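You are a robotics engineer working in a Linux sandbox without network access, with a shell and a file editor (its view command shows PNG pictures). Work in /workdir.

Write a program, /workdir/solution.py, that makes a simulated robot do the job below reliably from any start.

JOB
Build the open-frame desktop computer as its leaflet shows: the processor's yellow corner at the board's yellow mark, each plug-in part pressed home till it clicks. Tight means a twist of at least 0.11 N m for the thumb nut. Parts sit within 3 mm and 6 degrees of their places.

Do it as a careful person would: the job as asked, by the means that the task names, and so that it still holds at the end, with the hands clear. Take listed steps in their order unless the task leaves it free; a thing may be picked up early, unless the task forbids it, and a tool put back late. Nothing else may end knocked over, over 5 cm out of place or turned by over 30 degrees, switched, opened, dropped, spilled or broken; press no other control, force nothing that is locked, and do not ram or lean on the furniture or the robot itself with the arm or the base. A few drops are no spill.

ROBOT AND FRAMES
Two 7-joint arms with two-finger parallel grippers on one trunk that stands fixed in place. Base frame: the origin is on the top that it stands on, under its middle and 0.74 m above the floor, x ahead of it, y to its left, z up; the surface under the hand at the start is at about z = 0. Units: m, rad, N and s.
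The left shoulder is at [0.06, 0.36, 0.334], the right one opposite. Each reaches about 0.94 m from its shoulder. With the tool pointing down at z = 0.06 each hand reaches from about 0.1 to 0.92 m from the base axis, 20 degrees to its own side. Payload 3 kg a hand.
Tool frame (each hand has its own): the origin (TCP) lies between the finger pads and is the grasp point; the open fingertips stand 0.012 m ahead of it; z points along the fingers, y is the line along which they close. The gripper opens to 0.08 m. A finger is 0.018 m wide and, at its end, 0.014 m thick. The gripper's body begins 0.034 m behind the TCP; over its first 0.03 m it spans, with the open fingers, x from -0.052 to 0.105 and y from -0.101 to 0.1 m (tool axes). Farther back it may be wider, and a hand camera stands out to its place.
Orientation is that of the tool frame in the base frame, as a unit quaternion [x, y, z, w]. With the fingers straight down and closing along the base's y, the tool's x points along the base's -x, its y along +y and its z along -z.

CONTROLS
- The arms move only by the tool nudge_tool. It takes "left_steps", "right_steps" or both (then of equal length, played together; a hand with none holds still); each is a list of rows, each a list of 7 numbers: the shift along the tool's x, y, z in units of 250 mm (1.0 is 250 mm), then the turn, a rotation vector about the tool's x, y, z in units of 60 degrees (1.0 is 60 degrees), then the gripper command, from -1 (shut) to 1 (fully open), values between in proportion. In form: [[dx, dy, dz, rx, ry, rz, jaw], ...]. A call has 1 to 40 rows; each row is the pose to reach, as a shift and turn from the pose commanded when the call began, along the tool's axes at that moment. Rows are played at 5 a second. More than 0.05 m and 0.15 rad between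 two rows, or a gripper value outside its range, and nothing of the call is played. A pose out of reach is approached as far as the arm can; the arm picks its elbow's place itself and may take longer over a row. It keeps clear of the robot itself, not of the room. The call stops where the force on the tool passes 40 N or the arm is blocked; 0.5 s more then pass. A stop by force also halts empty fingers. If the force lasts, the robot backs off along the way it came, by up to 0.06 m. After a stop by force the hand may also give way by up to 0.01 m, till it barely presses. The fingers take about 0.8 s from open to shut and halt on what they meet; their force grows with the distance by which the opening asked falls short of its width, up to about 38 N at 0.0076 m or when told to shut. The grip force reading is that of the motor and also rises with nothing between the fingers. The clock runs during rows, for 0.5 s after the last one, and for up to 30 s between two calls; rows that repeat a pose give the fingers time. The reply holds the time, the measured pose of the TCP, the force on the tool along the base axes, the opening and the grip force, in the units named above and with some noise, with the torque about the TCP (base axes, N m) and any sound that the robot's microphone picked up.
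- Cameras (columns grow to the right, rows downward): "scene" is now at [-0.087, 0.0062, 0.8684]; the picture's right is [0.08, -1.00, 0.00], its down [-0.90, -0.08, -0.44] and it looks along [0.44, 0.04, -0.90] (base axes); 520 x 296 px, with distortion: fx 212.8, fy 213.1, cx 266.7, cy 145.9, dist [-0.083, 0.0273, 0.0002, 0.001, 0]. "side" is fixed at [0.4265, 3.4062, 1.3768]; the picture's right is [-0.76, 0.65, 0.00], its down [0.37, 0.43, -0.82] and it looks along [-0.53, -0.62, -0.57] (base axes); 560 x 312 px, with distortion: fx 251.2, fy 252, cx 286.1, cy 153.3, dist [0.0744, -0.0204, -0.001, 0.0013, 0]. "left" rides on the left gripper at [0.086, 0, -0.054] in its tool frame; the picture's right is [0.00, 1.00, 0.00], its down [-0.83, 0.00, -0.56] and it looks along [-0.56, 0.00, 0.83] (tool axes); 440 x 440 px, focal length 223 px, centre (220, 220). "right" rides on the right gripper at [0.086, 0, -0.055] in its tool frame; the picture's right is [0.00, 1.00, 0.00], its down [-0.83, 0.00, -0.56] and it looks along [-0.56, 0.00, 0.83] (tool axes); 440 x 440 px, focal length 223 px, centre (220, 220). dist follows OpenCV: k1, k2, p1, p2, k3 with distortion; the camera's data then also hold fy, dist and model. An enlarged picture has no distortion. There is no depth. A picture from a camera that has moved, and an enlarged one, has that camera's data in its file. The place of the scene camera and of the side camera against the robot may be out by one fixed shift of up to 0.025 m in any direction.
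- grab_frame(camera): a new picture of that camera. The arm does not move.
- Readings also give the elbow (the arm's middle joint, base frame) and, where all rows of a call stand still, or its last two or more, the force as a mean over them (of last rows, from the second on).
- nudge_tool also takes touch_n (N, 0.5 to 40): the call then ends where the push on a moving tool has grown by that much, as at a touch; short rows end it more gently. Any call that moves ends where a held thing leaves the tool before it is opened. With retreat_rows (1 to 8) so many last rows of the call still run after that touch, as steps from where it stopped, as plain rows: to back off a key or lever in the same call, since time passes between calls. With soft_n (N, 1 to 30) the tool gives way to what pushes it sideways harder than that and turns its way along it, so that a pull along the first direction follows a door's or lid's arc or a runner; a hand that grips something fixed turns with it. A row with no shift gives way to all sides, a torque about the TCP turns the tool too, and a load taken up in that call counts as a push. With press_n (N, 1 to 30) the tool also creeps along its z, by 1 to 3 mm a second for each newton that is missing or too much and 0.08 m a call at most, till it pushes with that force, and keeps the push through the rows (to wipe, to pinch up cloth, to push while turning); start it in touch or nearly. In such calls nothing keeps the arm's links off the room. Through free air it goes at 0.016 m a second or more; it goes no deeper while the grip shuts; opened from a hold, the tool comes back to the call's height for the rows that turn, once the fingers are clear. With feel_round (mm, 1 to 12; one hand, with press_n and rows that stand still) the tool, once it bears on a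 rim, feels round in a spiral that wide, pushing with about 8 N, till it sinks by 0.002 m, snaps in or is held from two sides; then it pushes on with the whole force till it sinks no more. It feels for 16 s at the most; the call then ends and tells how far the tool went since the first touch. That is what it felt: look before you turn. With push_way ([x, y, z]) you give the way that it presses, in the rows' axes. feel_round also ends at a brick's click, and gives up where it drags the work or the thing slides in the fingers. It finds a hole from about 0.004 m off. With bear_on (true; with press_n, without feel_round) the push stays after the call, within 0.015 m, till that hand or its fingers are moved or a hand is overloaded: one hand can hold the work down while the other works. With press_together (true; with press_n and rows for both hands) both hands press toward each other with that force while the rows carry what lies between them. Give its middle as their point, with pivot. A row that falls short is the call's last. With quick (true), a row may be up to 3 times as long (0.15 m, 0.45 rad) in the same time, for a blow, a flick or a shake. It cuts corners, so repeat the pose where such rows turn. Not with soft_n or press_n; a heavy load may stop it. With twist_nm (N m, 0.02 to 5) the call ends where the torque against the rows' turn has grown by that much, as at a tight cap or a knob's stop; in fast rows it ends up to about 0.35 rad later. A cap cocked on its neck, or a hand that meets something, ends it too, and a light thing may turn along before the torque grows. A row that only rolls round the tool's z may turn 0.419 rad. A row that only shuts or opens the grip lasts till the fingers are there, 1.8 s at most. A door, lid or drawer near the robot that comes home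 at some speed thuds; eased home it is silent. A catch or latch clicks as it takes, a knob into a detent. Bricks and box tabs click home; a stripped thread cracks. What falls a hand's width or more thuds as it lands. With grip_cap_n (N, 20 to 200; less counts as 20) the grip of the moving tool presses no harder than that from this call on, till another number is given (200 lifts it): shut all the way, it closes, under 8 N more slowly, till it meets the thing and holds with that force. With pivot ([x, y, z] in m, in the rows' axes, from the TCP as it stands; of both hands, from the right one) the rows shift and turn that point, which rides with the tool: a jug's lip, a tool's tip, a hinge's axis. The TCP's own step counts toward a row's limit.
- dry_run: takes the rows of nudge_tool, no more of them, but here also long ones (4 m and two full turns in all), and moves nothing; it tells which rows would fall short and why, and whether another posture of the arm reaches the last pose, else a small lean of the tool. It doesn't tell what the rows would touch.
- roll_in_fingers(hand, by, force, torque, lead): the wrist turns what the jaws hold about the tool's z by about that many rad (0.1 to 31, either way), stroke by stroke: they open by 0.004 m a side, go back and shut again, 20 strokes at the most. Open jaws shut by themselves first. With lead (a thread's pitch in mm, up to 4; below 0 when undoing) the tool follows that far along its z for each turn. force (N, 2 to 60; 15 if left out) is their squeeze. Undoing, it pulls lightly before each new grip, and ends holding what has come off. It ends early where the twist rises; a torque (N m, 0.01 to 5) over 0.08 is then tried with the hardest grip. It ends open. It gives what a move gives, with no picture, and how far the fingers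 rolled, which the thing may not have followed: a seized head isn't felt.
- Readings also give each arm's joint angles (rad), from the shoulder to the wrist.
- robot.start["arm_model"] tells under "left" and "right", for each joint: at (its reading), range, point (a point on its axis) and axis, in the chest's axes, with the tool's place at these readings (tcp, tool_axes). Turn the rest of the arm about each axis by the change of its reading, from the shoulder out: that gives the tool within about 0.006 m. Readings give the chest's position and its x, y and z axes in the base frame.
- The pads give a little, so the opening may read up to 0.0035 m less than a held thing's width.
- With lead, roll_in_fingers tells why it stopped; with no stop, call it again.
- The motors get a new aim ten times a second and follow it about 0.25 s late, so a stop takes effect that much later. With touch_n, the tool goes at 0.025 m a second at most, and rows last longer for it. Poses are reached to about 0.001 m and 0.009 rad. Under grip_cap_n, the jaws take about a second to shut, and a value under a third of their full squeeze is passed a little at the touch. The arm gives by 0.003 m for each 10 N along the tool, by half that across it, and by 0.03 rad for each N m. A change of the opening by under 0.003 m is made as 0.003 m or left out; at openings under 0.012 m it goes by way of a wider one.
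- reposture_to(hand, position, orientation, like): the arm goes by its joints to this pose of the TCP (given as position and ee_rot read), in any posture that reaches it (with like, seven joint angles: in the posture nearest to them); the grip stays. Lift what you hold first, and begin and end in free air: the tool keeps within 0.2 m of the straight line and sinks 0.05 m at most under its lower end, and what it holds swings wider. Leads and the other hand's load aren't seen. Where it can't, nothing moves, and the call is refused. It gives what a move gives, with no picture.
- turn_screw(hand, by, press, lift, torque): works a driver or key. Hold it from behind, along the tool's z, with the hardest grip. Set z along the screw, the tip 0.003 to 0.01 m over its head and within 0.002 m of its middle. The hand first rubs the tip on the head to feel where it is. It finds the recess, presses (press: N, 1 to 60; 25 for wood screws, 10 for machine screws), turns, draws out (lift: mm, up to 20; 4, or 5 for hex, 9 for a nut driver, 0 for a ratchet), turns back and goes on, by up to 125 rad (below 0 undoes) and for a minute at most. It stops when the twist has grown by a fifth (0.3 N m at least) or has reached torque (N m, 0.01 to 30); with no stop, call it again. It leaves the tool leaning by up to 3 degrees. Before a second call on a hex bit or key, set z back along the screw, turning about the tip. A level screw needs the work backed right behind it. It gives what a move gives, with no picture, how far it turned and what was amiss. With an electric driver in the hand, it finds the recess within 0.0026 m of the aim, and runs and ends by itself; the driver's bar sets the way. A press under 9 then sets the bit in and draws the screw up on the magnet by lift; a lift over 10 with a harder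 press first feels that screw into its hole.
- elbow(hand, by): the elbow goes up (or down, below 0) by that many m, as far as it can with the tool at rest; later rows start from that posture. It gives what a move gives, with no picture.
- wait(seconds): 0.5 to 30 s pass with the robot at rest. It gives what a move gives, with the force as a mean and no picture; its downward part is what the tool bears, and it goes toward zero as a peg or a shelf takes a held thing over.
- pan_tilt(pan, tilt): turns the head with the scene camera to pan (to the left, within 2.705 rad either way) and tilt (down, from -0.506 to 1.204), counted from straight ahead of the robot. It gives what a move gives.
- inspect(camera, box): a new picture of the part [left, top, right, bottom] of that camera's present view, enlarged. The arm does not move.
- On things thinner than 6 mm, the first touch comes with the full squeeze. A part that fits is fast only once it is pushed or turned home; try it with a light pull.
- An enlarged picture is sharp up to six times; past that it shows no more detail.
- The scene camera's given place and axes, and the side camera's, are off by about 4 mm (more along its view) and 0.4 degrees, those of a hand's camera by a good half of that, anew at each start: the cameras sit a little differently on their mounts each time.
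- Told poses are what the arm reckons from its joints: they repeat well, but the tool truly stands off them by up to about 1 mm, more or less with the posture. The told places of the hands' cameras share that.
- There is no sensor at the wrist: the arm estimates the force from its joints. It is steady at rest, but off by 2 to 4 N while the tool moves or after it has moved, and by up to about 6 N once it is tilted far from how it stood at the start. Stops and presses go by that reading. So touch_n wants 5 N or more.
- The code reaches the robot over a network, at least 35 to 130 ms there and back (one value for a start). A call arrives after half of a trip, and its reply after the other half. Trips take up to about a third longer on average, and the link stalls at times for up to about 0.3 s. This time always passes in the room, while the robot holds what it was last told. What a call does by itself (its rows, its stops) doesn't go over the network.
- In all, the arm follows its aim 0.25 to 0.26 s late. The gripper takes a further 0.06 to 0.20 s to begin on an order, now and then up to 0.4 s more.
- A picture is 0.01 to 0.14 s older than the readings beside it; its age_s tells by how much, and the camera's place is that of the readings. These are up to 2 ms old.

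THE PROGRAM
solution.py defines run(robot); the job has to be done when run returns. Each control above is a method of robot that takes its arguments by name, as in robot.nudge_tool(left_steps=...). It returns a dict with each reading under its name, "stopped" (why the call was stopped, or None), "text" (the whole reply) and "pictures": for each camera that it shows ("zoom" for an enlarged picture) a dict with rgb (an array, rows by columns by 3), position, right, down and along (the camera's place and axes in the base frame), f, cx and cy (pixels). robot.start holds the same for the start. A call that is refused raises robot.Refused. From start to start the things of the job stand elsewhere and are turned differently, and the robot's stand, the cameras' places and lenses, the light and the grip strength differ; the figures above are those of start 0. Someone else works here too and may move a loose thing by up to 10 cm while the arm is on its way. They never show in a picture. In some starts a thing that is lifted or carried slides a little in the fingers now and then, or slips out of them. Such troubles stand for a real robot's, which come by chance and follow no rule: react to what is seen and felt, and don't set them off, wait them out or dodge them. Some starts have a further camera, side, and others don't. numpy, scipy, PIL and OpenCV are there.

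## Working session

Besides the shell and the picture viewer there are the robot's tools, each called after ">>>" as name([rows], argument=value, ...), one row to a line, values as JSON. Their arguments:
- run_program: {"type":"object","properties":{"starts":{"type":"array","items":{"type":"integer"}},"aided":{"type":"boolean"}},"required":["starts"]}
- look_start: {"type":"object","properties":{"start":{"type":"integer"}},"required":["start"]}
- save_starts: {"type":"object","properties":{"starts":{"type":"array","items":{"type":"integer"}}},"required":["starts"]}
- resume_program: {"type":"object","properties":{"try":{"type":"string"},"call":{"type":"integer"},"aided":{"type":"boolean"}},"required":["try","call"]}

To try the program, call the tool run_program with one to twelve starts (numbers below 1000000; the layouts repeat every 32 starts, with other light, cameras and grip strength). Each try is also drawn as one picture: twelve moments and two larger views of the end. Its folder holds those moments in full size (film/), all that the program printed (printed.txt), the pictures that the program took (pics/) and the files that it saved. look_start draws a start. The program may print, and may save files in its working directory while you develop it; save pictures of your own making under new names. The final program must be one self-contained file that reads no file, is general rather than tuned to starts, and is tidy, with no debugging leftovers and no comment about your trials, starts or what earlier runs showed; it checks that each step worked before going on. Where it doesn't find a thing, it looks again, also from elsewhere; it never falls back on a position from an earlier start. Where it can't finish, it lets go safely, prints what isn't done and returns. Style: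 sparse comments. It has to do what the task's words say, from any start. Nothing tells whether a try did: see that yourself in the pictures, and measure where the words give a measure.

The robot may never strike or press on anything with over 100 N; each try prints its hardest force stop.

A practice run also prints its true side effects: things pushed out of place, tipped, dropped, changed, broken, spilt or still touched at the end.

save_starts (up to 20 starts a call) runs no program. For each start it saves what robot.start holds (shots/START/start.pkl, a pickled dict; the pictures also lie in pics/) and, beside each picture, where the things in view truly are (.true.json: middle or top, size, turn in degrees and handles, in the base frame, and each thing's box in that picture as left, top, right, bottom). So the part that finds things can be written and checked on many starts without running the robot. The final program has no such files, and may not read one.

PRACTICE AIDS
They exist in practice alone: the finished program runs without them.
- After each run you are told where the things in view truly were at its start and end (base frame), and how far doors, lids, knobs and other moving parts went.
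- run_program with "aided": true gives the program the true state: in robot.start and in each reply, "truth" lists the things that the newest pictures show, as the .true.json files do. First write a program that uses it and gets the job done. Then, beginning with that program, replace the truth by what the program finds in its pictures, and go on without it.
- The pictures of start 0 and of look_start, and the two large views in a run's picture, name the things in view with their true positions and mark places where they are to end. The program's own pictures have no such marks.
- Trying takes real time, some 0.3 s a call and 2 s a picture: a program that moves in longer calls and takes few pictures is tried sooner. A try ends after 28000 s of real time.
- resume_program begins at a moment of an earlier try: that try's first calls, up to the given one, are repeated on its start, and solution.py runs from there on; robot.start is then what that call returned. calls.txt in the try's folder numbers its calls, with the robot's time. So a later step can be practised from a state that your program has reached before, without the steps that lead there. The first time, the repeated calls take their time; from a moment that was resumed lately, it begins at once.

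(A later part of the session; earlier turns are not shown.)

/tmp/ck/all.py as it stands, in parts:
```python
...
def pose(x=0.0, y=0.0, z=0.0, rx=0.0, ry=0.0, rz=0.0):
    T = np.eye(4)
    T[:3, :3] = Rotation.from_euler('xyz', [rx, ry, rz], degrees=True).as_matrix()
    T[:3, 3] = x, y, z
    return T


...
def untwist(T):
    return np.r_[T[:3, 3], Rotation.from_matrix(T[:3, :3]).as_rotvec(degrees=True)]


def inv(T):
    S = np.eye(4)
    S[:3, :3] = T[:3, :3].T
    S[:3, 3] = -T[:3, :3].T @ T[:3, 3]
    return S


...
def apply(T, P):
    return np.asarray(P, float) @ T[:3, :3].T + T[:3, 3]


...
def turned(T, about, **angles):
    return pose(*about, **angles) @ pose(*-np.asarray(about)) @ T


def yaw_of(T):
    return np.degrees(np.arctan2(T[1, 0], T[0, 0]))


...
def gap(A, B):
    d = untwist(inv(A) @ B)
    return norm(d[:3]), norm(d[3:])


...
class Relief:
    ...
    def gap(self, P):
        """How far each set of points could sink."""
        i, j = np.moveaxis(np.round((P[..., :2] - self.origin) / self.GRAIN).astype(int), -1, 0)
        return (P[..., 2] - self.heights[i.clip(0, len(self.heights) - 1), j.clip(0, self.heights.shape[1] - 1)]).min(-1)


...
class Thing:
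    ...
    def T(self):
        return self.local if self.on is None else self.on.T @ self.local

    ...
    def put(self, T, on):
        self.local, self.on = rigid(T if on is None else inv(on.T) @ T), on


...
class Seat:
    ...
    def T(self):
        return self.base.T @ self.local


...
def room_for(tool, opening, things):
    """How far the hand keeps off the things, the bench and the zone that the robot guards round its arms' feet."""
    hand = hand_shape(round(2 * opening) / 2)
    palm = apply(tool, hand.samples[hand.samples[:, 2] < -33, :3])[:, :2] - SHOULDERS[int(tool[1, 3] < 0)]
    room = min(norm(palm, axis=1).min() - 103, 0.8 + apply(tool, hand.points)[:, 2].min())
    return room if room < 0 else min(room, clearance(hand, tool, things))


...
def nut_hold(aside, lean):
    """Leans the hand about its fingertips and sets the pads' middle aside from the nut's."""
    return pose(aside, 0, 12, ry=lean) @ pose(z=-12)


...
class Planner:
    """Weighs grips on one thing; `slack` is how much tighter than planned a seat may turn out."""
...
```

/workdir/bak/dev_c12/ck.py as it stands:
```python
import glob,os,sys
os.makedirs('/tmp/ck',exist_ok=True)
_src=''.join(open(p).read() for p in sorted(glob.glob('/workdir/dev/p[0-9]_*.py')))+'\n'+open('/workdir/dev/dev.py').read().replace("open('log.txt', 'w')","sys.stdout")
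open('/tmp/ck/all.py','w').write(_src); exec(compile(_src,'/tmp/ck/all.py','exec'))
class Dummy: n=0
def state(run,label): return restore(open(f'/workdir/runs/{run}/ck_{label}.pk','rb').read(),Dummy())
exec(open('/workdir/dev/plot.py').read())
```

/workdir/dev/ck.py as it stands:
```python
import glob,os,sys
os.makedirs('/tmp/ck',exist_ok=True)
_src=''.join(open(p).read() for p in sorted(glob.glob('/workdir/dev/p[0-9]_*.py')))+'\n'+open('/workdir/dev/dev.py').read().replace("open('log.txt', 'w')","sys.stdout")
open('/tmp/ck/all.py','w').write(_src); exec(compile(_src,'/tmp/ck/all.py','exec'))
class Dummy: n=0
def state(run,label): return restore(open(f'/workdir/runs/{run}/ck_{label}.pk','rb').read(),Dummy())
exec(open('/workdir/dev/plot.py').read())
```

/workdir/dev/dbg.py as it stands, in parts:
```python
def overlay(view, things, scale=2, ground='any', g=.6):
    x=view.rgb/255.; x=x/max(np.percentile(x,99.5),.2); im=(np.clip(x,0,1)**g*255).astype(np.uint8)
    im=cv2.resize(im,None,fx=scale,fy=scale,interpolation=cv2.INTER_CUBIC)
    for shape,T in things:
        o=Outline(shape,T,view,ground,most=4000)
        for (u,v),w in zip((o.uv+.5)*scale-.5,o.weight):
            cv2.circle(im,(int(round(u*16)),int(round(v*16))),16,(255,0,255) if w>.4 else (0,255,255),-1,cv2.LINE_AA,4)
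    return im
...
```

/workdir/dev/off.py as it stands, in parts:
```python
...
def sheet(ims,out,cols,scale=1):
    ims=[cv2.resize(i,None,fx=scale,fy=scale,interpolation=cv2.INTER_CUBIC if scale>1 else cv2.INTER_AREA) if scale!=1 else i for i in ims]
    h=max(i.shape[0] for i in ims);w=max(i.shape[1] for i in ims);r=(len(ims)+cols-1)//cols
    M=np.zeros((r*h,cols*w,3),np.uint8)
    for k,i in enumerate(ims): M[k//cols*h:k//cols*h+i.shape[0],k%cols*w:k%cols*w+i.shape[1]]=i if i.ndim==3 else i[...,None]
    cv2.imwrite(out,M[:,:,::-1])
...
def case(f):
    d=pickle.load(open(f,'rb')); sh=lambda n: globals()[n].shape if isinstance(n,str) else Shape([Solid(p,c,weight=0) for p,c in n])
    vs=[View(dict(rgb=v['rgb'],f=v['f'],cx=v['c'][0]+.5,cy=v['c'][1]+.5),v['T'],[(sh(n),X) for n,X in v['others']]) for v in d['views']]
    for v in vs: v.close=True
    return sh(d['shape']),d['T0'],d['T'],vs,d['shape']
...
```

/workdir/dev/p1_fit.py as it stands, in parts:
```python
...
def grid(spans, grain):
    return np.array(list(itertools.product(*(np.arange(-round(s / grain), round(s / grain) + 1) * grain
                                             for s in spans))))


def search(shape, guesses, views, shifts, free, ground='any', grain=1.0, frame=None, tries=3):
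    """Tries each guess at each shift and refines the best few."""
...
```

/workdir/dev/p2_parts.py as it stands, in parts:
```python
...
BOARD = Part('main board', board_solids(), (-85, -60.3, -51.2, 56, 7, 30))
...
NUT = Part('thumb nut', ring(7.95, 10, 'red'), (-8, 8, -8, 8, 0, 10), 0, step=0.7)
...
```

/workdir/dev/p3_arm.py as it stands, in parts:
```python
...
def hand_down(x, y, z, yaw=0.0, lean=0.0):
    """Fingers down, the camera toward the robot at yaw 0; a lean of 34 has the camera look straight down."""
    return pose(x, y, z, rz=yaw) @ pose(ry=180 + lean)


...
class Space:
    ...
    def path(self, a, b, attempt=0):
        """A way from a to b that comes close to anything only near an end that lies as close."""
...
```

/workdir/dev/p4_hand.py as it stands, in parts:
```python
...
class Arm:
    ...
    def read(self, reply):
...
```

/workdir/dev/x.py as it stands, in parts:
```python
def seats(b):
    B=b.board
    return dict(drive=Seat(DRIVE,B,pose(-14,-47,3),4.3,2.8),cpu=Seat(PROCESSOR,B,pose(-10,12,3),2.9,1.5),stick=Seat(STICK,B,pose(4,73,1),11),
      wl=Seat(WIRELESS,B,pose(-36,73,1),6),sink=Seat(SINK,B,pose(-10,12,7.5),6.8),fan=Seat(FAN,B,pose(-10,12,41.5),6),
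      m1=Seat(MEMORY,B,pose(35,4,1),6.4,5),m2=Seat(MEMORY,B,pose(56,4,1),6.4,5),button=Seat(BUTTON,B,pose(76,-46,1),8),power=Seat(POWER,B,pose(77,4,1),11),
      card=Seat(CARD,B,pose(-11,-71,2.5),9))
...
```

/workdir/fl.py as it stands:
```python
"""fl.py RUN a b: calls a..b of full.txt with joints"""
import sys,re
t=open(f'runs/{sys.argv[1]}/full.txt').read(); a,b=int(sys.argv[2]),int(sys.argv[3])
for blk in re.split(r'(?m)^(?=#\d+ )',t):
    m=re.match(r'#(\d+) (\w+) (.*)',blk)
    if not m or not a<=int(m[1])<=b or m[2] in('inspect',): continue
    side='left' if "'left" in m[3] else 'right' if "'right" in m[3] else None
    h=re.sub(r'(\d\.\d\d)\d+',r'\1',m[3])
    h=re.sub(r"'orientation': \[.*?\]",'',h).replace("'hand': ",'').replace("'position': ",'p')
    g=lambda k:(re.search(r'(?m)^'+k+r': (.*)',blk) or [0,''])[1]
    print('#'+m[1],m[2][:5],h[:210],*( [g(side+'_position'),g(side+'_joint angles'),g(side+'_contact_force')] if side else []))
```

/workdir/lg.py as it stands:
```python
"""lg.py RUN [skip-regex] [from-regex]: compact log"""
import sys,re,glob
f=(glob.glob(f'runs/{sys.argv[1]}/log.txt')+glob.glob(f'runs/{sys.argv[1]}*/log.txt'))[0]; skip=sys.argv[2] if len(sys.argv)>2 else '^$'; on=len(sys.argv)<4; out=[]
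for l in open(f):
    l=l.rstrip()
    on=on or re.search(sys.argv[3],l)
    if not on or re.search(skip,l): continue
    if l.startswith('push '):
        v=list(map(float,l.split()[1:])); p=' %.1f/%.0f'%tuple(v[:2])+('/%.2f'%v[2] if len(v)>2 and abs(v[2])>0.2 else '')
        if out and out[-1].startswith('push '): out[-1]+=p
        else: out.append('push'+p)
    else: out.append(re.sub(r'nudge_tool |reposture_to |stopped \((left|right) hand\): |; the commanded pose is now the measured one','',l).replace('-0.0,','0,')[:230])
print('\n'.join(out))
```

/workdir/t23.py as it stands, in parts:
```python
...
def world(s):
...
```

```bash
cd /workdir && for r in runs/03[4-8]_*; do grep -v '^#\|rivals' $r/log.txt 2>/dev/null | grep -A5 '^meetings' | grep '^locate\|^width' | sed 's/locate \(.*\) \([0-9.]*\) \([0-9.]*\) [^ ]* moved/\1 \2/' | head -6 | tr '\n' '|' | cut -c1-330; echo " $r"; done | grep -v '^ '
```

```text
thumb nut 0.7 -0.1,-0.1,0.1,0.7,-0.0,0.8|thumb nut 0.73 -0.0,-1.7,0.2,-3.0,-0.0,-2.1|width 14.8 for 16.0 N 31.2 -0.4,0.2,0.4|thumb nut 0.69 -0.6,1.4,-1.1,0.1,0.7,2.2|thumb nut 0.71 -0.7,-3.6,-0.2,0.9,1.8,-2.6|width 14.0 for 16.0 N 30.6 -0.2,-0.2,0.1|
spacer 0.76 0.2,0.9,-0.7,-1.8,-0.3,-1.1|spacer 0.75 0.5,-0.1,0.5,0.6,1.3,1.5|width 10.0 for 12.0 N 40.0 -0.4,-0.1,-0.4|thumb nut 0.68 -0.3,-2.0,1.3,0.9,-0.7,1.1|thumb nut 0.7 0.9,2.7,-0.7,1.1,-1.0,-1.3|width 13.6 for 16.0 N 40.2 -0.5,0.1,-0.4|
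spacer 0.74 -1.1,-4.1,-1.6,3.4,-0.8,0.0|spacer 0.76 1.3,5.2,1.6,-3.9,2.2,1.8|width 10.9 for 12.0 N 30.8 -0.2,-0.0,-0.6|spacer 0.81 0.0,-1.3,0.0,0.1,0.0,-1.4|spacer 0.67 0.2,0.7,-0.3,-1.9,0.0,-1.5|width 10.4 for 12.0 N 31.5 0.4,-0.1,-0.3|
power button 0.76 3.7,3.7,3.3,1.2,-1.3,-0.2|power button 0.62 -2.5,-2.0,-2.9,-0.2,-0.6,0.4|width 15.3 for 16.0 N 29.3 0.0,0.2,-0.0|power module 0.66 9.3,2.6,1.4,0.4,2.0,-2.5|power module 0.71 2.6,-7.7,1.5,1.4,3.9,-4.2|power module 0.63 1.1,-1.6,4.8,-1.4,0.0,0.1|
boot stick 0.75 0.4,-1.9,-1.0,-0.3,1.9,-2.1|boot stick 0.67 -0.3,0.1,0.5,-0.7,0.8,-0.8|width 7.0 for 8.0 N 37.1 0.2,-0.1,0.3|memory module 0.75 -0.7,1.4,1.2,0.9,0.2,0.0|memory module 0.68 -0.1,-1.6,0.4,-0.3,0.6,1.2|width 4.9 for 6.0 N 37.0 0.1,-0.2,-0.1|
power button 0.79 -4.4,3.3,5.1,-0.9,-0.5,-0.2|power button 0.49 3.4,-2.6,-4.4,-1.6,0.2,3.0|width 15.3 for 16.0 N 34.2 0.3,-0.3,0.0|graphics card 0.65 0.3,0.7,-1.7,-0.6,0.4,-0.4|graphics card 0.63 0.4,-1.3,1.3,0.8,-0.6,0.5|width 19.2 for 18.8 N 33.7 -0.2,0.1,0.1|
thumb nut 0.69 0.4,-1.0,-0.1,-0.5,-0.9,1.9|thumb nut 0.69 -0.3,-1.3,0.2,-2.5,-0.5,-1.8|width 14.2 for 16.0 N 41.0 -0.0,0.1,-0.3|thumb nut 0.69 0.5,1.2,-0.9,0.0,-1.2,0.1|thumb nut 0.71 -0.4,-2.7,0.3,-2.7,-2.0,-0.6|width 13.9 for 16.0 N 40.4 -0.3,0.2,-0.5|
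memory module 0.77 0.9,-1.2,-5.2,0.9,0.7,0.9|memory module 0.6 -0.2,0.4,4.4,-1.4,-1.9,-0.5|width 4.6 for 6.0 N 44.5 0.0,-0.1,-0.6|power button 0.84 -5.7,3.7,6.7,-0.7,-1.8,0.2|power button 0.42 -0.1,0.7,0.6,1.2,-1.2,1.6|width 0.0 for 16.0 N 30.6 -0.4,0.2,0.3|
power button 0.64 -0.0,-2.9,3.4,0.7,-4.7,-1.6|power button 0.58 -0.8,0.9,-2.2,1.2,4.3,0.3|width 14.7 for 16.0 N 44.0 0.1,0.2,0.2|graphics card 0.85 -2.6,-3.1,-0.5,0.5,0.3,-0.6|graphics card 0.64 2.9,4.9,0.0,-0.2,0.0,0.2|width 19.1 for 18.8 N 44.0 0.2,-0.1,-0.8|
```

```bash
cd /workdir && python3 lg.py 038_start11 'option|^found|rivals|^regard|^base|^locate|^room' | cut -c1-170 | grep -B22 -A12 "UPSIDE" | head -90
```

```text
#454 {'twist_nm': 0.28840000000000005} z 45.8 F 2.4,-4.9,1.9 Mz 0.03 w 13.8
  nut seen 0.73 0.9,-0.6,-4.7
  nut seen 0.74 1.1,-0.4,-5.4
tighten .............. 0.68
#467 {'twist_nm': 0.28840000000000005} z 46.1 F 2.7,0.3,0.5 Mz 0.07 w 13.9 stopped in row 5 (right hand): the torque grew by the amount asked
#472 {'twist_nm': 0.28840000000000005} z 46.0 F 0.1,-1.8,1.1 Mz 0.24 w 13.9 stopped in row 5 (right hand): the torque grew by the amount asked
#477 {'twist_nm': 0.28840000000000005} z 46.3 F 1.1,0.3,0.5 Mz 0.05 w 0.0 stopped in row 12 (right hand): the held thing left the tool
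  nut seen 0.38 0.5,-0.4,-2.6
  nut seen 0.42 -0.4,-0.5,1.5
tighten XXX -4.16
  nut seen 0.41 -0.4,-0.6,1.6
nut end -1.89 3.96 N 41.2 t 850.0
== checkpoint 14 call 491 t 853.0 real 672
plan thumb nut 6.95 right grip -3.1,0.0,15.1,180.0,15.0,180.0 depth 6.5 open 32.0 559.2,70.6,15.1,-180.0,15.0,170.0 None
width 14.4 for 16.0 N 40.8 -0.2,-0.6,0.1
stud 0.2 2.6,-2.3
rise 0.0 depth 6.5
#527 {'touch_n': 10} z 67.5 F -0.1,1.0,0.6 Mz 0.09 w 14.2 stopped in row 2 (right hand): TOUCH (on line)
#528 {'touch_n': 7} z 51.0 F 0.6,0.6,1.2 Mz 0.17 w 14.2 stopped in row 11 (right hand): TOUCH (on line)
lowered 0 0 -3.5,-0.9,6.6 0.6
arc [((0, 0), np.int64(-18), np.int64(56)), ((5, 0), np.int64(-32), np.int64(70)), ((0, 0), np.int64(-18), np.int64(56))] (np.int64(-56), np.int64(56)) 444.5,17.3,45.8,18
  nut seen 0.67 -0.4,0.6,-6.3
NUT UPSIDE DOWN -1.98
  nut seen 0.71 -0.4,0.6,-2.0
nut end -9.94 -1.98 N 40.6 t 910.0
plan thumb nut 10.98 left grip 0.0,0.0,-7.5,0.0,0.0,0.0 depth 4.5 open 32.0 444.5,17.3,46.8,-180.0,0,31.8 0.0,0.0,17.5,180.0,0.0,180.0
width 19.4 for 16.0 N 41.5 0.2,0.1,-0.2
MISSED 0.1,-1.0,-0.5,-0.1,0,0.1
plan thumb nut 13.41 right grip 0.0,0.0,-7.5,0.0,0.0,0.0 depth 4.5 open 32.0 444.0,19.3,47.1,179.9,0,31.8 0.0,0.0,17.5,180.0,0.0,180.0
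width 19.4 for 16.0 N 41.5 0.3,0.4,0.1
MISSED 0.2,0.5,0.1,0,0.2,0.2
plan thumb nut 15.93 left grip 0.0,0.0,-7.5,0.0,0.0,0.0 depth 4.5 open 22.0 443.0,19.5,46.1,180.0,0.0,1.8 0.0,0.0,17.5,180.0,0.0,180.0
width 14.2 for 16.0 N 40.8 0.4,0.2,0.1
meetings 1.7,1.8,1.8,1.8,1.8,1.8,1.8,1.8,1.9,1.9,1.9,1.9,2.0,2.0,2.0,2.0,2.0,2.1,2.2,2.2,2.3,2.3,2.4,2.4,3.8,4.1,4.7,5.0,5.4,9.1
width 14.2 for 16.0 N 41.0 0,0.1,-0.3
stud 0.82 -0.4,0.7
rise 0.0 depth 3.5
#633 {'touch_n': 7} z 46.9 F 0.9,0.5,0.3 Mz 0.18 w 13.8 stopped in row 8 (right hand): TOUCH (on line)
lowered 0 0 -0.2,0.5,-0.6 0.7
arc [((0, 0), np.int64(-48), np.int64(54)), ((0, 0), np.int64(-54), np.int64(60)), ((0, 0), np.int64(-48), np.int64(54))] (np.int64(-56), np.int64(56)) 452.1,14.7,45.7,18
  nut seen 0.74 0.1,-0.1,-4.6
NUT UPSIDE DOWN -0.3
  nut seen 0.76 0.0,-0.1,-0.3
nut end -10.03 -0.3 N 41.1 t 1079.9
plan thumb nut 14.73 left grip 0.0,0.0,-7.5,0.0,0.0,0.0 depth 4.5 open 32.0 452.1,14.7,46.7,-180.0,0,29.9 0.0,0.0,17.5,180.0,0.0,180.0
width 13.8 for 16.0 N 40.9 -0.1,-0.4,-0.4
meetings 1.7,1.8,1.8,1.8,1.8,1.8,1.8,1.9,1.9,1.9,1.9,1.9,1.9,1.9,2.0,2.0,2.0,2.1,2.1,2.2,2.3,2.3,2.4,2.4,3.8,4.1,4.7,5.1,5.3,8.7
width 13.9 for 16.0 N 40.4 -0.3,0.2,-0.5
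stud 0.79 -0.2,-0.1
rise 0.0 depth 4.5
#702 {'touch_n': 7} z 50.6 F 1.1,-0.2,1.6 Mz 0.33 w 13.9 stopped in row 6 (right hand): TOUCH (on line)
lowered 0 0 0,0.1,3.9 1.8
arc [((0, 0), np.int64(-48), np.int64(64)), ((2, 0), np.int64(-54), np.int64(64)), ((0, 0), np.int64(-48), np.int64(64))] (np.int64(-56), np.int64(56)) 452.2,14.7,45.8,18
  nut seen 0.75 -0.2,0.2,-0.6
```

```bash
cd /workdir && python3 lg.py 038_start11 'option|^found|rivals|^regard|^room' 'checkpoint 15 ' | cut -c1-170 | head -62; python3 fl.py 038_start11 470 480 | cut -c1-250; ls runs/038_start11/*.pk | xargs -n1 basename | awk -F_ '$1>470 && $1<640' | tr '\n' ' '; ls runs/038_start11/pics | awk -F_ '$1>455 && $1<545' | grep png | tr '\n' ' '
```

```text
== checkpoint 15 call 305 t 406.0 real 327
plan thumb nut 6.8 right grip 0.0,0.0,14.0,180.0,0.0,180.0 depth 8 open 32.0 527.2,99.6,14.0,-180.0,0.0,-180.0 None
locate thumb nut 0.51 0.26 527.0,99.7,0.9,0,0,0.0 moved -0.2,0.1,0.9,0,0,-0.0
locate thumb nut 0.65 0.35 527.0,99.9,0.3,0.0,-0.2,0.0 moved 0.0,0.2,-0.7,0.0,-0.1,0.0
width 14.9 for 16.0 N 40.6 0.2,0.6,0.3
base 0.64 0.7,0.7,0.9 364.6,-54.9,29.1,-88.0
base 0.62 -0.1,-0.1,0.2 364.5,-55.0,29.3,-88.0
stud 0.79 0.0,-0.4
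rise 0.0 depth 8.0
#337 {'touch_n': 7} z 47.0 F 1.3,-0.1,2.1 Mz 0.27 w 14.9 stopped in row 6 (right hand): TOUCH (on line)
lowered 0 0 0.1,0,4.0 0.2
arc [((5, -12), np.int64(-30), np.int64(52)), ((5, -12), np.int64(-30), np.int64(52)), ((5, -20), np.int64(-30), np.int64(56))] (np.int64(-56), np.int64(56)) 285.9,17.9,4
  nut seen 0.79 0.0,-0.3,-0.3
  nut seen 0.79 0.2,-0.8,-1.4
strokes 208.0 1.04
  nut seen 0.78 0.3,-0.7,-1.7
strokes 416.0 1.36
  nut seen 0.79 0.4,-0.4,-2.1
strokes 624.0 1.73
  nut seen 0.78 0.5,-0.2,-2.4
strokes 832.0 2.02
  nut seen 0.77 0.6,-0.3,-2.8
strokes 1040.0 2.51
  nut seen 0.79 0.7,-0.6,-3.6
strokes 1248.0 3.3
#389 {'twist_nm': 0.28840000000000005} z 45.9 F 2.3,-1.0,1.2 Mz 0.04 w 13.8
#394 {'twist_nm': 0.28840000000000005} z 45.8 F 2.1,-0.6,1.6 Mz 0.12 w 13.8
#399 {'twist_nm': 0.28840000000000005} z 46.2 F 0.2,-0.4,1.7 Mz 0.04 w 13.8
#404 {'twist_nm': 0.28840000000000005} z 46.0 F 1.1,-4.1,0.9 Mz 0.01 w 13.8
#409 {'twist_nm': 0.28840000000000005} z 45.9 F 1.9,0.2,0.8 Mz 0.01 w 13.8
#414 {'twist_nm': 0.28840000000000005} z 46.2 F -1.2,-0.8,1.4 Mz 0.05 w 13.8
#419 {'twist_nm': 0.28840000000000005} z 46.2 F 0.8,-2.8,1.0 Mz 0.02 w 13.8
#424 {'twist_nm': 0.28840000000000005} z 45.6 F 1.6,-1.3,1.0 Mz -0.07 w 13.8
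#429 {'twist_nm': 0.28840000000000005} z 46.1 F 1.2,-5.5,1.9 Mz 0.07 w 13.8
#434 {'twist_nm': 0.28840000000000005} z 45.9 F 0.6,-3.9,2.5 Mz -0.03 w 13.8
#439 {'twist_nm': 0.28840000000000005} z 45.9 F -0.1,-4.9,1.6 Mz 0.08 w 13.8
#444 {'twist_nm': 0.28840000000000005} z 46.0 F 1.2,-5.5,2.3 Mz 0.02 w 13.8
#449 {'twist_nm': 0.28840000000000005} z 46.0 F 2.6,-1.1,0.5 Mz 0.04 w 13.8
#454 {'twist_nm': 0.28840000000000005} z 45.8 F 2.4,-4.9,1.9 Mz 0.03 w 13.8
  nut seen 0.73 0.9,-0.6,-4.7
  nut seen 0.74 1.1,-0.4,-5.4
tighten .............. 0.68
#467 {'twist_nm': 0.28840000000000005} z 46.1 F 2.7,0.3,0.5 Mz 0.07 w 13.9 stopped in row 5 (right hand): the torque grew by the amount asked
#472 {'twist_nm': 0.28840000000000005} z 46.0 F 0.1,-1.8,1.1 Mz 0.24 w 13.9 stopped in row 5 (right hand): the torque grew by the amount asked
#477 {'twist_nm': 0.28840000000000005} z 46.3 F 1.1,0.3,0.5 Mz 0.05 w 0.0 stopped in row 12 (right hand): the held thing left the tool
  nut seen 0.38 0.5,-0.4,-2.6
  nut seen 0.42 -0.4,-0.5,1.5
tighten XXX -4.16
  nut seen 0.41 -0.4,-0.6,1.6
nut end -1.89 3.96 N 41.2 t 850.0
== checkpoint 14 call 491 t 853.0 real 672
plan thumb nut 6.95 right grip -3.1,0.0,15.1,180.0,15.0,180.0 depth 6.5 open 32.0 559.2,70.6,15.1,-180.0,15.0,170.0 None
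locate thumb nut 0.68 0.52 562.4,70.7,-0.3,0,-0.1,-10.0 moved 0.2,0.7,-0.3,0,-0.1,0.0
locate processor block 0.74 0.39 531.4,19.3,-0.3,-0.1,-0.2,89.9 moved -0.1,0.7,-0.3,0.2,-0.1,-0.6
locate thumb nut 0.74 0.29 562.1,70.7,0.4,-0.1,-0.2,-10.0 moved -0.3,-0.1,0.7,-0.1,-0.1,-0.0
width 14.4 for 16.0 N 40.8 -0.2,-0.6,0.1
base 0.25 6.5,-6.4,-0.1 370.8,-61.1,29.2,-88.1
base 0.26 0.2,0,0.1 370.9,-61.1,29.3,-88.2
stud 0.2 2.6,-2.3
rise 0.0 depth 6.5
#527 {'touch_n': 10} z 67.5 F -0.1,1.0,0.6 Mz 0.09 w 14.2 stopped in row 2 (right hand): TOUCH (on line)
#528 {'touch_n': 7} z 51.0 F 0.6,0.6,1.2 Mz 0.17 w 14.2 stopped in row 11 (right hand): TOUCH (on line)
#470 nudge {'right_steps': ([0.0, -0.0, -0.0, -0.0, 0.0, 0.0, -0.51], 1)}  [0.2787, 0.0188, 0.046] [2.129, 0.576, -0.819, 2.548, 0.873, 0.26, 0.689] [1.8, -0.8, 0.3]
#471 nudge {'right_steps': ([0.0, 0.0, 0.0, 0.0, 0.0, 0.0, -1.0], 1)}  [0.2786, 0.0187, 0.0459] [2.129, 0.576, -0.817, 2.548, 0.874, 0.26, 0.691] [1.3, -0.6, 0.8]
#472 nudge {'right_steps': ([-0.01, 0.02, 0.00, 0.18, 0.0, 0.84, -1.0], 14), 'twist_nm': 0.28}  [0.2786, 0.0205, 0.046] [2.203, 0.632, -0.894, 2.519, 0.862, 0.361, 0.925] [0.1, -1.8, 1.1]
#473 nudge {'right_steps': ([0.0, 0.0, 0.0, 0.0, 0.0, 0.0, -0.51], 1)}  [0.2786, 0.0205, 0.046] [2.203, 0.632, -0.894, 2.519, 0.862, 0.361, 0.925] [1.2, -0.6, 0.7]
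#474 nudge {'right_steps': ([-0.00, -0.00, 0.00, -0.04, 0.00, -0.20, -0.51], 3)}  [0.2789, 0.0191, 0.0459] [2.119, 0.571, -0.81, 2.55, 0.855, 0.255, 0.703] [0.9, -1.1, 0.5]
#475 nudge {'right_steps': ([0.0, -0.0, -0.0, -0.0, 0.0, 0.0, -0.51], 1)}  [0.2787, 0.0191, 0.0459] [2.119, 0.571, -0.81, 2.55, 0.857, 0.255, 0.703] [0.7, -0.9, 0.6]
#476 nudge {'right_steps': ([0.0, 0.0, 0.0, 0.0, 0.0, 0.0, -1.0], 1)}  [0.2787, 0.0189, 0.0458] [2.121, 0.571, -0.81, 2.55, 0.857, 0.257, 0.705] [0.2, -1.1, 0.9]
#477 nudge {'right_steps': ([-0.01, 0.02, 0.00, 0.18, 0.0, 0.84, -1.0], 14), 'twist_nm': 0.28}  [0.2788, 0.0259, 0.0463] [2.274, 0.738, -0.997, 2.44, 0.88, 0.583, 1.419] [1.1, 0.3, 0.5]
#478 nudge {'right_steps': ([0.0, 0.0, 0.0, 0.0, 0.0, 0.0, -0.51], 1)}  [0.2789, 0.0258, 0.0462] [2.274, 0.738, -0.997, 2.44, 0.88, 0.583, 1.419] [2.1, -0.5, 0.6]
#479 nudge {'right_steps': ([-0.01, -0.01, 0.00, -0.14, 0.0, -0.67, -0.51], 11)}  [0.2774, 0.0187, 0.0453] [2.114, 0.565, -0.803, 2.552, 0.852, 0.255, 0.698] [-2.4, -3.5, 2.5]
#480 wait {'seconds': 0.5} 
497_loc.pk 499_loc.pk 503_loc.pk 511_held.pk 515_base.pk 517_held.pk 521_base.pk 523_stud.pk 525_held.pk 544_loc.pk 548_loc.pk 562_loc.pk 566_loc.pk 580_loc.pk 584_loc.pk 592_held.pk 596_held.pk 601_loc.pk 605_loc.pk 616_held.pk 620_base.pk 622_held.pk 626_base.pk 628_stud.pk 630_held.pk 506_zoom.png 513_zoom.png 531_zoom.png 538_zoom.png 540_zoom.png 
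```

```bash
cd /workdir && cat t43.py; grep -n "^BOARD\b\|^BOARD =" -A26 dev/p2_parts.py; grep -n "^NUT\|^STUD" -A2 dev/p2_parts.py; cat dev/m9.py
```

```text
import sys,time; args=[int(a) for a in sys.argv[1:]]; sys.argv=sys.argv[:1]
src=open('/workdir/t23.py').read(); exec(src[:src.index('def log')])
LAST=[]
def log(*a): LAST.append(a)
def test(s):
    job=world(s); b=job.bench; out=[]; t0=time.time()
    for seat in job.seats[:9]:
        th=min([t for t in b.things if t.part is seat.part and not t.fitted],key=lambda t:gap(t.T,seat.T)[0])
        if seat.part is NUT:
            pl=Planner(b,th); p=pl.direct(seat)
            arm=p.arm
            if arm is None: out.append('none')
            else:
                c,_,tool=pl.easiest(arm,pl.endings(p.grip,seat)); q0=arm.q; arm.other.q=arm.other.posture(arm.other.home,arm.other.space(hands=False))[1]
                arm.q=arm.posture(tool,arm.space(),False)[1]; t1=time.time()
                job.strokes_for(arm,screwing(tool,seat),th); arm.q=q0; a=LAST[-1]
                out.append('%s %.0f (%d,%d) %s %d %s %.1fs|'%(arm.side[0],p.cost,*tool[:2,3],[(h,int(l),int(s)) for h,l,s in a[1]],0,0,time.time()-t1))
        th.put(seat.T,seat.base); th.fitted=True
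        if seat.part is BOARD: th.put(th.T,None)
    return '%d %s'%(s,' '.join(out))
with multiprocessing.Pool(2) as P:
    for l in P.imap(test,args or range(16)): print(l,flush=True)
98:BOARD = Part('main board', board_solids(), (-85, -60.3, -51.2, 56, 7, 30))
99-SPACER = Part('spacer', ring(6, 14, 'gold'), (-6, 6, -6, 6, 0, 14), 0, step=0.7)
100-NUT = Part('thumb nut', ring(7.95, 10, 'red'), (-8, 8, -8, 8, 0, 10), 0, step=0.7)
101-DRIVE = Part('drive', [block(0, 0, 40, 9.9, 0, 2.1, 'black'), block(0, 0, 40, 9.8, 2.1, 9, 'teal')]
102-             + [block(0, 4.5 * k, 40, 0.78, 9, 12.8, 'teal') for k in range(-2, 3)],
103-             (-40, 40, -10, 10, 0, 12.8), 2)
104-PROCESSOR = Part('processor', [block(0, 0, 20, 20, 0, 1.4, 'pcb'), block(0, 0, 16.5, 16.5, 1.4, 4.5, 'steel', bevel=0.35),
105-                               corner_mark(-15, -15, 4.5)],
106-                 (-16.5, 16.5, -16.5, 16.5, 1.4, 4.5), rivals=QUARTERS, step=1)
107-STICK = Part('boot stick', [block(0, 0, 6, 2.3, 0, 10, 'steel'), block(0, 0, 9, 4, 9.5, 41.8, 'yellow', bevel=1.2)],
108-             (-9, 9, -4, 4, 11, 42), 2, rivals=FLIPS[:1], step=1)
109-WIRELESS = Part('wireless card', [block(0, 0, 10.5, 0.8, 0, 4, 'gold'), block(0, 0, 10.5, 0.8, 4, 32, 'green'),
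110-                                  box(-9.4, 9.4, -3.1, -0.8, 9, 28, 'steel')],
111-                (-10.4, 10.4, -3.2, 0.8, 8, 32), rivals=FLIPS, step=1)
112-SINK = Part('heat sink', [block(3.06 * k, 0, 0.55, 28, 8, 34, 'fins', weight=1.0 if abs(k) == 9 else 0.25) for k in range(-9, 10)]
113-            + [block(0, 0, 28, 28, 4.3, 8, 'fins'), block(0, 0, 18, 18, 0, 4.3, 'steel', weight=0),
114-               block(0, 0, 8, 42.5, 4.3, 7.4, 'steel')]
115-            + [disc(0, y, 2.75, 7.43, 'mouth', 16) for y in (-36.5, 36.5)]
116-            + [lathe(23.5 * a, 23.5 * b, [(1.4, 34), (1.4, 39), (1, 40)], 'steel', 12) for a, b in SIGNS],
117-            (-28, 28, -28, 28, 8, 34), 2)
118-FAN = Part('fan', [block(0, 0, 28, 28, 0, 14, 'orange'), disc(0, 0, 25.8, 14.03, 'black', 48),
119-                   disc(0, 0, 25.8, -0.01, 'black', 48), block(0, 0, 26, 1.5, -0.1, 0, 'orange'), block(0, 0, 1.5, 26, -0.1, 0, 'orange')]
120-           + [disc(23.5 * a, 23.5 * b, 2.1, z, 'mouth', 12) for a, b in SIGNS for z in (14.03, -0.01)],
121-           (-28, 28, -28, 28, 0, 14), 4)
122-MEMORY = Part('memory module', [block(0, 0, 0.7, 63, 0, 4, 'gold'), block(0, 0, 0.7, 63, 4, 7, 'pcb'),
123-                                block(0, 0, 3, 66.5, 6.3, 33.8, 'red'), box(-3.25, 3.25, 29.8, 62.3, 27, 34, 'white')],
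124-              (-3, 3, -66, 66, 7, 33.7), rivals=FLIPS)
9:STUDS = [(76 * x, 76 * y) for x, y in SIGNS]
10-BOARD_ON_STAND = 23.0
11-
--
94:STUD = Part('stud', [lathe(0, 0, [(2.1, 0), (2.1, 7.7), (1.05, 9.2)], 'white')], step=0.5)
95-HOLDER = Part('card holder', holder_solids(), step=2.5)
96-PAD = Part('processor block', [block(0, 0, 16, 26, 0, 14, 'white', bevel=0.6)], turns=2)
--
100:NUT = Part('thumb nut', ring(7.95, 10, 'red'), (-8, 8, -8, 8, 0, 10), 0, step=0.7)
101-DRIVE = Part('drive', [block(0, 0, 40, 9.9, 0, 2.1, 'black'), block(0, 0, 40, 9.8, 2.1, 9, 'teal')]
102-             + [block(0, 4.5 * k, 40, 0.78, 9, 12.8, 'teal') for k in range(-2, 3)],
def nut_truth(robot, arm, seat):
    ts=[t for t in robot.grab_frame(camera=arm.side).get('truth', []) if 'nut' in t['name']]
    t=min(ts,key=lambda t:norm(1000*np.array(t['centre'][:2])-seat.T[:2,3]))
    return t
def experiment(self, arm, seat):
    nut=arm.held; tool=screwing(arm.aim, seat); R=self.robot
    rolls, span = self.rolls(arm, tool, nut); self.ease(arm); arm.open_to(NUT_OPENING); nut.put(shifted(seat.T, z=4.3), seat.base); arm.move(rolls[0])
    for _ in range(int(200 / span) + 1):
        arm.move(rolls[0] @ pose(z=-0.5)); arm.open_to(0); arm.move(rolls[-1] @ pose(z=0.7)); arm.open_to(NUT_OPENING)
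    arm.move(rolls[0]); log(nut_truth(R,arm,seat))
    for k in range(20):
        self.strokes(arm,rolls,span,100); t=nut_truth(R,arm,seat); h=self.nut_height(arm,nut)-seat.T[2,3]; log('run',h,t['foot_top_z'],t['yaw'])
        if h<0.75: break
    if len(self.seats)==13:
        for sp,n in (12,26),(20,6),(30,5),(42,5),(58,4):
            short=[rolls[0]@pose(rz=a) for a in np.linspace(0,sp,int(sp/23.5)+2)]
            stroke=[(T, 0) for T in short + short[-1:]] + [(T, NUT_OPENING) for T in short[::-1] + short[:1]]
            out=[]
            for k in range(n):
                arm.play(stroke*(3 if sp<21 else 1)); out.append(nut_truth(R,arm,seat)['yaw'])
            log('SHORT',sp,np.array(out,float),nut_truth(R,arm,seat)['foot_top_z'])
    else:
        for k in range(13):
            arm.open_to(0); M=[];W=[]
            for a in range(6,61,6):
                arm.play([(rolls[0]@pose(rz=a),0)]*4); M.append(arm.moment[2]); W.append(arm.width)
            arm.open_to(NUT_OPENING); arm.move(rolls[0]); t=nut_truth(R,arm,seat)
            log('RAMP',t['yaw'],t['foot_top_z'],100*np.array(M),np.array(W))
    arm.move(shifted(arm.aim, z=35), step=8); arm.rise(); return True
Job.screw_down=experiment
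def run(robot):
    robot=Spy(robot)
    try:
        job=restore(STATE,robot); [a.read(robot.start) for a in job.bench.arms]
        for _ in range(2): job.fill(job.seats[0]); job.seats.pop(0)
    except Exception: log('EXC',traceback.format_exc()); print('EXC')
```

```bash
cd /workdir && grep -n "def board_solids" -A26 dev/p2_parts.py; cat > t52.py <<'E'
import sys,time; sys.argv=sys.argv[:1]
src=open('/workdir/t23.py').read(); exec(src[:src.index('def log')])
def log(*a): pass
job=world(11); b=job.bench
for seat in job.seats[:5]:
    th=min([t for t in b.things if t.part is seat.part and not t.fitted],key=lambda t:gap(t.T,seat.T)[0]); th.put(seat.T,seat.base); th.fitted=True
    if seat.part is BOARD: th.put(th.T,None)
for k in 5,6,7,8:
  seat=job.seats[k]; pl=Planner(b,[t for t in b.things if t.part is NUT][0]); print('nut',k-5,seat.local[:2,3])
  for up,opening in (0,19.5),(0,18),(1.5,19.5):
   for lean in (0,-6,6,-12,12) if k==5 else (0,):
    row=[]
    for aside in -5,-4,-3,-2,0,2,3,4,5:
        ok=np.array([room_for(hand_down(*seat.T[:2,3],seat.T[2,3]+16.5+up,y+yaw_of(seat.T))@nut_hold(aside,lean),opening,pl.things)>0.5 for y in range(0,360,2)])
        runs=[(len(list(g))) for v,g in itertools.groupby(np.r_[ok,ok]) if v]
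        row.append('%d:%d'%(aside,2*(max(runs,default=0)-1)))
    print('  up',up,'open',opening,'lean',lean,' '.join(row))
E
python3 t52.py
```

```text
53:def board_solids():
54-    solids = [block(0, 0, 85, 85, -3, 0, 'pcb'), box(-85, -60.3, -51.2, 56, -0.5, 30, 'steel', bevel=0.6),
55-              block(-14, -47, 43, 10.7, 0, 3, 'black'), block(-10, 12, 23.75, 23.75, 0, 3, 'black'),
56-              block(-10, 12, 17.1, 17.1, 0, 3.05, 'gold'), corner_mark(-41.35, -19.33, 0)]
57-    solids += [disc(x, y, 5.5, 0.03, 'gold') for x, y in STUDS]
58-    for row in [(-36, 73, 13.4, 3.7, 7, 1.6, 'black'), (4, 73, 9.15, 5.4, 12, 1.8, 'steel'),
59-                (35, 4, 3.5, 66, 7.4, 1.55, 'black'), (56, 4, 3.5, 66, 7.4, 1.55, 'black'),
60-                (77, 4, 6.5, 27, 12, 1.85, 'cream'), (76, -46, 5.35, 7.9, 9, 1.6, 'black'),
61-                (-11, -71, 45, 3.9, 11.5, 2.1, 'cream')]:
62-        solids += socket(*row)
63-    for a, b in SIGNS:
64-        solids += [block(-10 + 22.85 * a, 12 + 18.05 * b, 1.45, 6.25, 3, 5.9, 'steel'),
65-                   block(-10 + 18.05 * a, 12 + 22.85 * b, 6.25, 1.45, 3, 5.9, 'steel'),
66-                   block(-14 + 38.2 * a, -47 + 12.15 * b, 6.1, 0.85, 0, 7.3, 'black')]
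67-    for a in (-1, 1):
68-        solids += [block(-14 + 43.05 * a, -47, 1.25, 13, 0, 7.3, 'black'),
69-                   lathe(-10, 12 + 36.5 * a, [(1.8, 0), (1.8, 17), (0.8, 19)], 'gold', 12)]
70-    for y in range(-12, 44, 11):
71-        solids += [block(-52.4, y, 3.25, 3.25, 0, 6, 'frame'), lathe(-45, y, [(2.5, 0), (2.5, 5.7)], 'steel', 12)]
72-    return solids
73-
74-
75-def holder_solids():
76-    solids = [prism(rounded(-115, 115, -117.5, 117.5, 6), 0, 8, 'rack')]
77-    for x, y, a, b, top in [(-88, 35, 6.5, 68.5, 15), (-50, 35, 6.5, 68.5, 15), (-5, 60, 8.8, 29.3, 18),
78-                            (85, 73, 15.4, 6, 14), (85, 25, 11.4, 7.5, 18), (0, -97.3, 59.5, 3.4, 19.5)]:
79-        solids.append(block(x, y, a, b, 8, top, 'rack'))
nut 0 [-76. -76.]
  up 0 open 19.5 lean 0 -5:46 -4:42 -3:36 -2:32 0:18 2:32 3:36 4:42 5:46
  up 0 open 19.5 lean -6 -5:38 -4:34 -3:28 -2:20 0:24 2:34 3:40 4:44 5:52
  up 0 open 19.5 lean 6 -5:52 -4:44 -3:40 -2:34 0:24 2:20 3:28 4:34 5:38
  up 0 open 19.5 lean -12 -5:30 -4:22 -3:18 -2:12 0:24 2:36 3:42 4:46 5:54
  up 0 open 19.5 lean 12 -5:54 -4:46 -3:42 -2:36 0:24 2:12 3:18 4:22 5:30
  up 0 open 18 lean 0 -5:46 -4:42 -3:36 -2:32 0:18 2:32 3:36 4:42 5:46
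  up 0 open 18 lean -6 -5:38 -4:34 -3:28 -2:20 0:24 2:34 3:40 4:46 5:52
  up 0 open 18 lean 6 -5:52 -4:46 -3:40 -2:34 0:24 2:20 3:28 4:34 5:38
  up 0 open 18 lean -12 -5:30 -4:22 -3:18 -2:14 0:26 2:36 3:44 4:48 5:54
  up 0 open 18 lean 12 -5:54 -4:48 -3:44 -2:36 0:26 2:14 3:18 4:22 5:30
  up 1.5 open 19.5 lean 0 -5:46 -4:42 -3:36 -2:32 0:20 2:32 3:36 4:42 5:46
  up 1.5 open 19.5 lean -6 -5:38 -4:34 -3:28 -2:24 0:24 2:34 3:40 4:44 5:52
  up 1.5 open 19.5 lean 6 -5:52 -4:44 -3:40 -2:34 0:24 2:24 3:28 4:34 5:38
  up 1.5 open 19.5 lean -12 -5:30 -4:26 -3:20 -2:14 0:24 2:36 3:42 4:46 5:54
  up 1.5 open 19.5 lean 12 -5:54 -4:46 -3:42 -2:36 0:24 2:14 3:20 4:26 5:30
nut 1 [-76.  76.]
  up 0 open 19.5 lean 0 -5:70 -4:66 -3:64 -2:62 0:30 2:62 3:64 4:66 5:70
  up 0 open 18 lean 0 -5:74 -4:70 -3:68 -2:66 0:66 2:66 3:68 4:70 5:74
  up 1.5 open 19.5 lean 0 -5:74 -4:70 -3:68 -2:66 0:66 2:66 3:68 4:70 5:74
nut 2 [ 76. -76.]
  up 0 open 19.5 lean 0 -5:88 -4:80 -3:76 -2:70 0:60 2:70 3:76 4:80 5:88
  up 0 open 18 lean 0 -5:88 -4:80 -3:76 -2:70 0:60 2:70 3:76 4:80 5:88
  up 1.5 open 19.5 lean 0 -5:88 -4:82 -3:76 -2:70 0:60 2:70 3:76 4:82 5:88
nut 3 [76. 76.]
  up 0 open 19.5 lean 0 -5:122 -4:118 -3:110 -2:106 0:92 2:106 3:110 4:118 5:122
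  up 0 open 18 lean 0 -5:124 -4:120 -3:110 -2:106 0:92 2:106 3:110 4:120 5:124
  up 1.5 open 19.5 lean 0 -5:122 -4:118 -3:114 -2:106 0:92 2:106 3:114 4:118 5:122
```

```bash
cd /workdir && cat runs/03[678]_*/log.txt | grep '^base' | awk '{printf "%.2f\n", int($2*25)/25}' | sort | uniq -c | tr '\n' ' '; echo; grep -H '^base 0.[012]\|^base 0.3[0-2]\? ' runs/03[678]_*/log.txt | cut -c6-120; cat > t53.py <<'E'
import sys,time; sys.path.insert(0,'dev')
from off import *
for f in sys.argv[1:]:
    sh,T0,T,vs,n=case(f); t0=time.time()
    mid=apply(T0,sh.middle)
    a=search(sh,[T0],vs,grid((6,6,0),1.5),(3,3,1,0,0,1),'table',1.5,pose(*mid))
    w=search(sh,[turned(T0,mid,rz=k) for k in range(-8,9,2)],vs,grid((24,24,0),2),(3,3,1,0,0,1),'table',2,pose(*mid))
    print(f,n,'%.2f %.2f'%(a.score,w.score),untwist(inv(T0)@a.T),untwist(inv(T0)@w.T),'%.1fs'%(time.time()-t0))
E
python3 t53.py runs/038_start11/{515,521,620}_base.pk runs/038_start13/12*_base.pk runs/038_start7/1[5-9]*_base.pk
```

```text
      2 0.00       2 0.12       1 0.16       2 0.24       1 0.28       7 0.32      43 0.36      55 0.40      83 0.44      81 0.48      40 0.52      23 0.56      32 0.60      45 0.64      24 0.68      14 0.72      14 0.76       7 0.80      12 0.84       9 0.88 
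036_start3/log.txt:base 0.13 -6.4,3.0,-0.4 291.4,54.6,28.8,-86.0
037_start14/log.txt:base 0.13 2.9,-5.7,0.2 356.3,26.0,29.5,-89.4
038_start11/log.txt:base 0.25 6.5,-6.4,-0.1 370.8,-61.1,29.2,-88.1
038_start11/log.txt:base 0.26 0.2,-0.0,0.1 370.9,-61.1,29.3,-88.2
038_start6/log.txt:base 0.17 -6.2,-6.5,-0.3 355.0,-50.6,28.6,-89.2
038_start9/log.txt:base 0.02 1.4,-6.1,-0.0 333.0,-72.7,0.8,-88.2
038_start9/log.txt:base 0.01 -1.8,5.9,-0.0 330.0,-60.7,0.8,-88.1
038_start9/log.txt:base 0.28 1.8,0.5,0.6 300.8,-138.8,3.3,-68.1
runs/038_start11/515_base.pk BOARD 0.25 0.59 [ 6.365  6.087 -0.084  0.    -0.    -0.179] [ 5.986 14.727 -0.444  0.001 -0.001 -2.944] 1.4s
runs/038_start11/521_base.pk BOARD 0.26 0.54 [-0.066  0.092  0.046  0.    -0.    -0.071] [-0.442  8.767 -0.141  0.001 -0.001 -2.731] 2.1s
runs/038_start11/620_base.pk BOARD 0.51 0.53 [ 1.165  5.61   0.011  0.001 -0.001 -1.7  ] [ 0.986  5.464 -0.046  0.001 -0.001 -1.991] 1.8s
runs/038_start13/121_base.pk FRAME 0.53 0.53 [-0.598 -0.261 -0.43  -0.     0.    -0.113] [-0.583 -0.245 -0.427 -0.     0.    -0.106] 0.6s
runs/038_start13/1224_base.pk BOARD 0.42 0.43 [ 0.669  0.7    0.974  0.    -0.     0.018] [ 0.663  0.698  0.967  0.    -0.     0.014] 1.5s
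runs/038_start13/1230_base.pk BOARD 0.38 0.39 [-0.109 -0.233 -0.266 -0.     0.    -0.145] [-0.102 -0.284 -0.253 -0.     0.    -0.207] 2.6s
runs/038_start7/1515_base.pk BOARD 0.49 0.29 [-0.876 -0.265 -0.147 -0.    -0.     0.191] [-5.209 -0.315  0.114 -0.    -0.     0.243] 1.1s
runs/038_start7/1587_base.pk BOARD 0.46 0.54 [-0.822 -0.185 -0.258 -0.    -0.     0.352] [-1.01   0.46   0.225  0.     0.    -0.197] 1.1s
runs/038_start7/1593_base.pk BOARD 0.47 0.47 [-0.151  0.307  0.008  0.     0.    -0.244] [-0.173  0.302  0.038  0.     0.    -0.244] 1.8s
runs/038_start7/1628_base.pk BOARD 0.51 0.40 [ 1.012  0.883  1.536  0.     0.    -0.645] [ 1.744 -2.218  1.214 -0.001 -0.     1.707] 1.0s
runs/038_start7/1634_base.pk BOARD 0.43 0.43 [-0.011 -0.031  0.037 -0.    -0.     0.06 ] [ 0.064 -0.122  0.016 -0.    -0.     0.13 ] 1.8s
runs/038_start7/1698_base.pk BOARD 0.35 0.39 [-0.465 -0.444 -1.264 -0.    -0.     0.529] [-0.469 -0.672 -1.363 -0.    -0.     0.238] 1.1s
runs/038_start7/1704_base.pk BOARD 0.41 0.40 [-0.003 -0.026 -0.097  0.     0.    -0.175] [-0.006 -0.027 -0.083  0.     0.    -0.166] 2.2s
runs/038_start7/176_base.pk FRAME 0.78 0.78 [-0.066 -0.271 -0.243  0.     0.    -0.285] [-0.04  -0.237 -0.195  0.     0.    -0.261] 0.2s
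runs/038_start7/182_base.pk FRAME 0.70 0.70 [-0.217  0.214 -0.608 -0.    -0.     0.012] [-0.194  0.234 -0.59  -0.    -0.     0.031] 0.5s
```

```bash
cd /workdir && ls runs/038_start13/12[0-4]*.pk; cat > t54.py <<'E'
import sys,time; sys.path.insert(0,'dev')
from off import *
ims=[]
for f in sys.argv[1:]:
    sh,T0,T,vs,n=case(f); t0=time.time()
    mid=apply(T0,sh.middle); ax=pose(*mid)
    out=[]
    for zs,free in (1.5,(3,3,1,.3,.3,4)),(9,(3,3,3,4,4,4)):
        a=search(sh,[turned(T0,mid,rz=k*4) for k in (-1,0,1)],vs,grid((4.5,4.5,zs),1.5),free,'table',1.5,ax,6)
        out.append('%.2f %s'%(a.score,untwist(inv(ax)@a.T@inv(T0)@ax).round(1)))
    print(f,n,len(vs),*out,'%.1fs'%(time.time()-t0))
    for v in vs: ims.append(overlay(v,[(sh,a.T)],1.0).copy())
sheet(ims[:8],'v/a.png',4,.9)
E
python3 t54.py runs/038_start13/12{0,1}*_loc.pk runs/038_start13/11[67]*_loc.pk
```

```text
runs/038_start13/1208_loc.pk
runs/038_start13/1212_loc.pk
runs/038_start13/121_base.pk
runs/038_start13/1220_held.pk
runs/038_start13/1224_base.pk
runs/038_start13/1226_held.pk
runs/038_start13/1230_base.pk
runs/038_start13/1232_held.pk
runs/038_start13/123_stud.pk
runs/038_start13/1208_loc.pk WIRELESS 1 0.60 [ 4.4 -0.7  1.5  0.   0.  -6.8] 0.55 [ 4.5  0.7  9.7  0.9 -0.  -6.7] 0.4s
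runs/038_start13/1212_loc.pk WIRELESS 2 0.51 [-0.   2.6 -1.6  0.  -0.2 -0.1] 0.52 [ 0.   2.7 -1.8 -0.7 -0.2 -0.2] 0.8s
runs/038_start13/1164_loc.pk STICK 1 0.64 [-0.1 -0.3 -1.5  0.1  0.   0.5] 0.63 [-0.1 -0.2 -1.5  0.4  0.1  0.3] 0.3s
runs/038_start13/1168_loc.pk STICK 2 0.52 [-0.5 -0.1  3.2 -0.2 -0.  -3.3] 0.53 [-0.9 -0.1  4.1 -0.5 -0.1 -0.7] 0.6s
```

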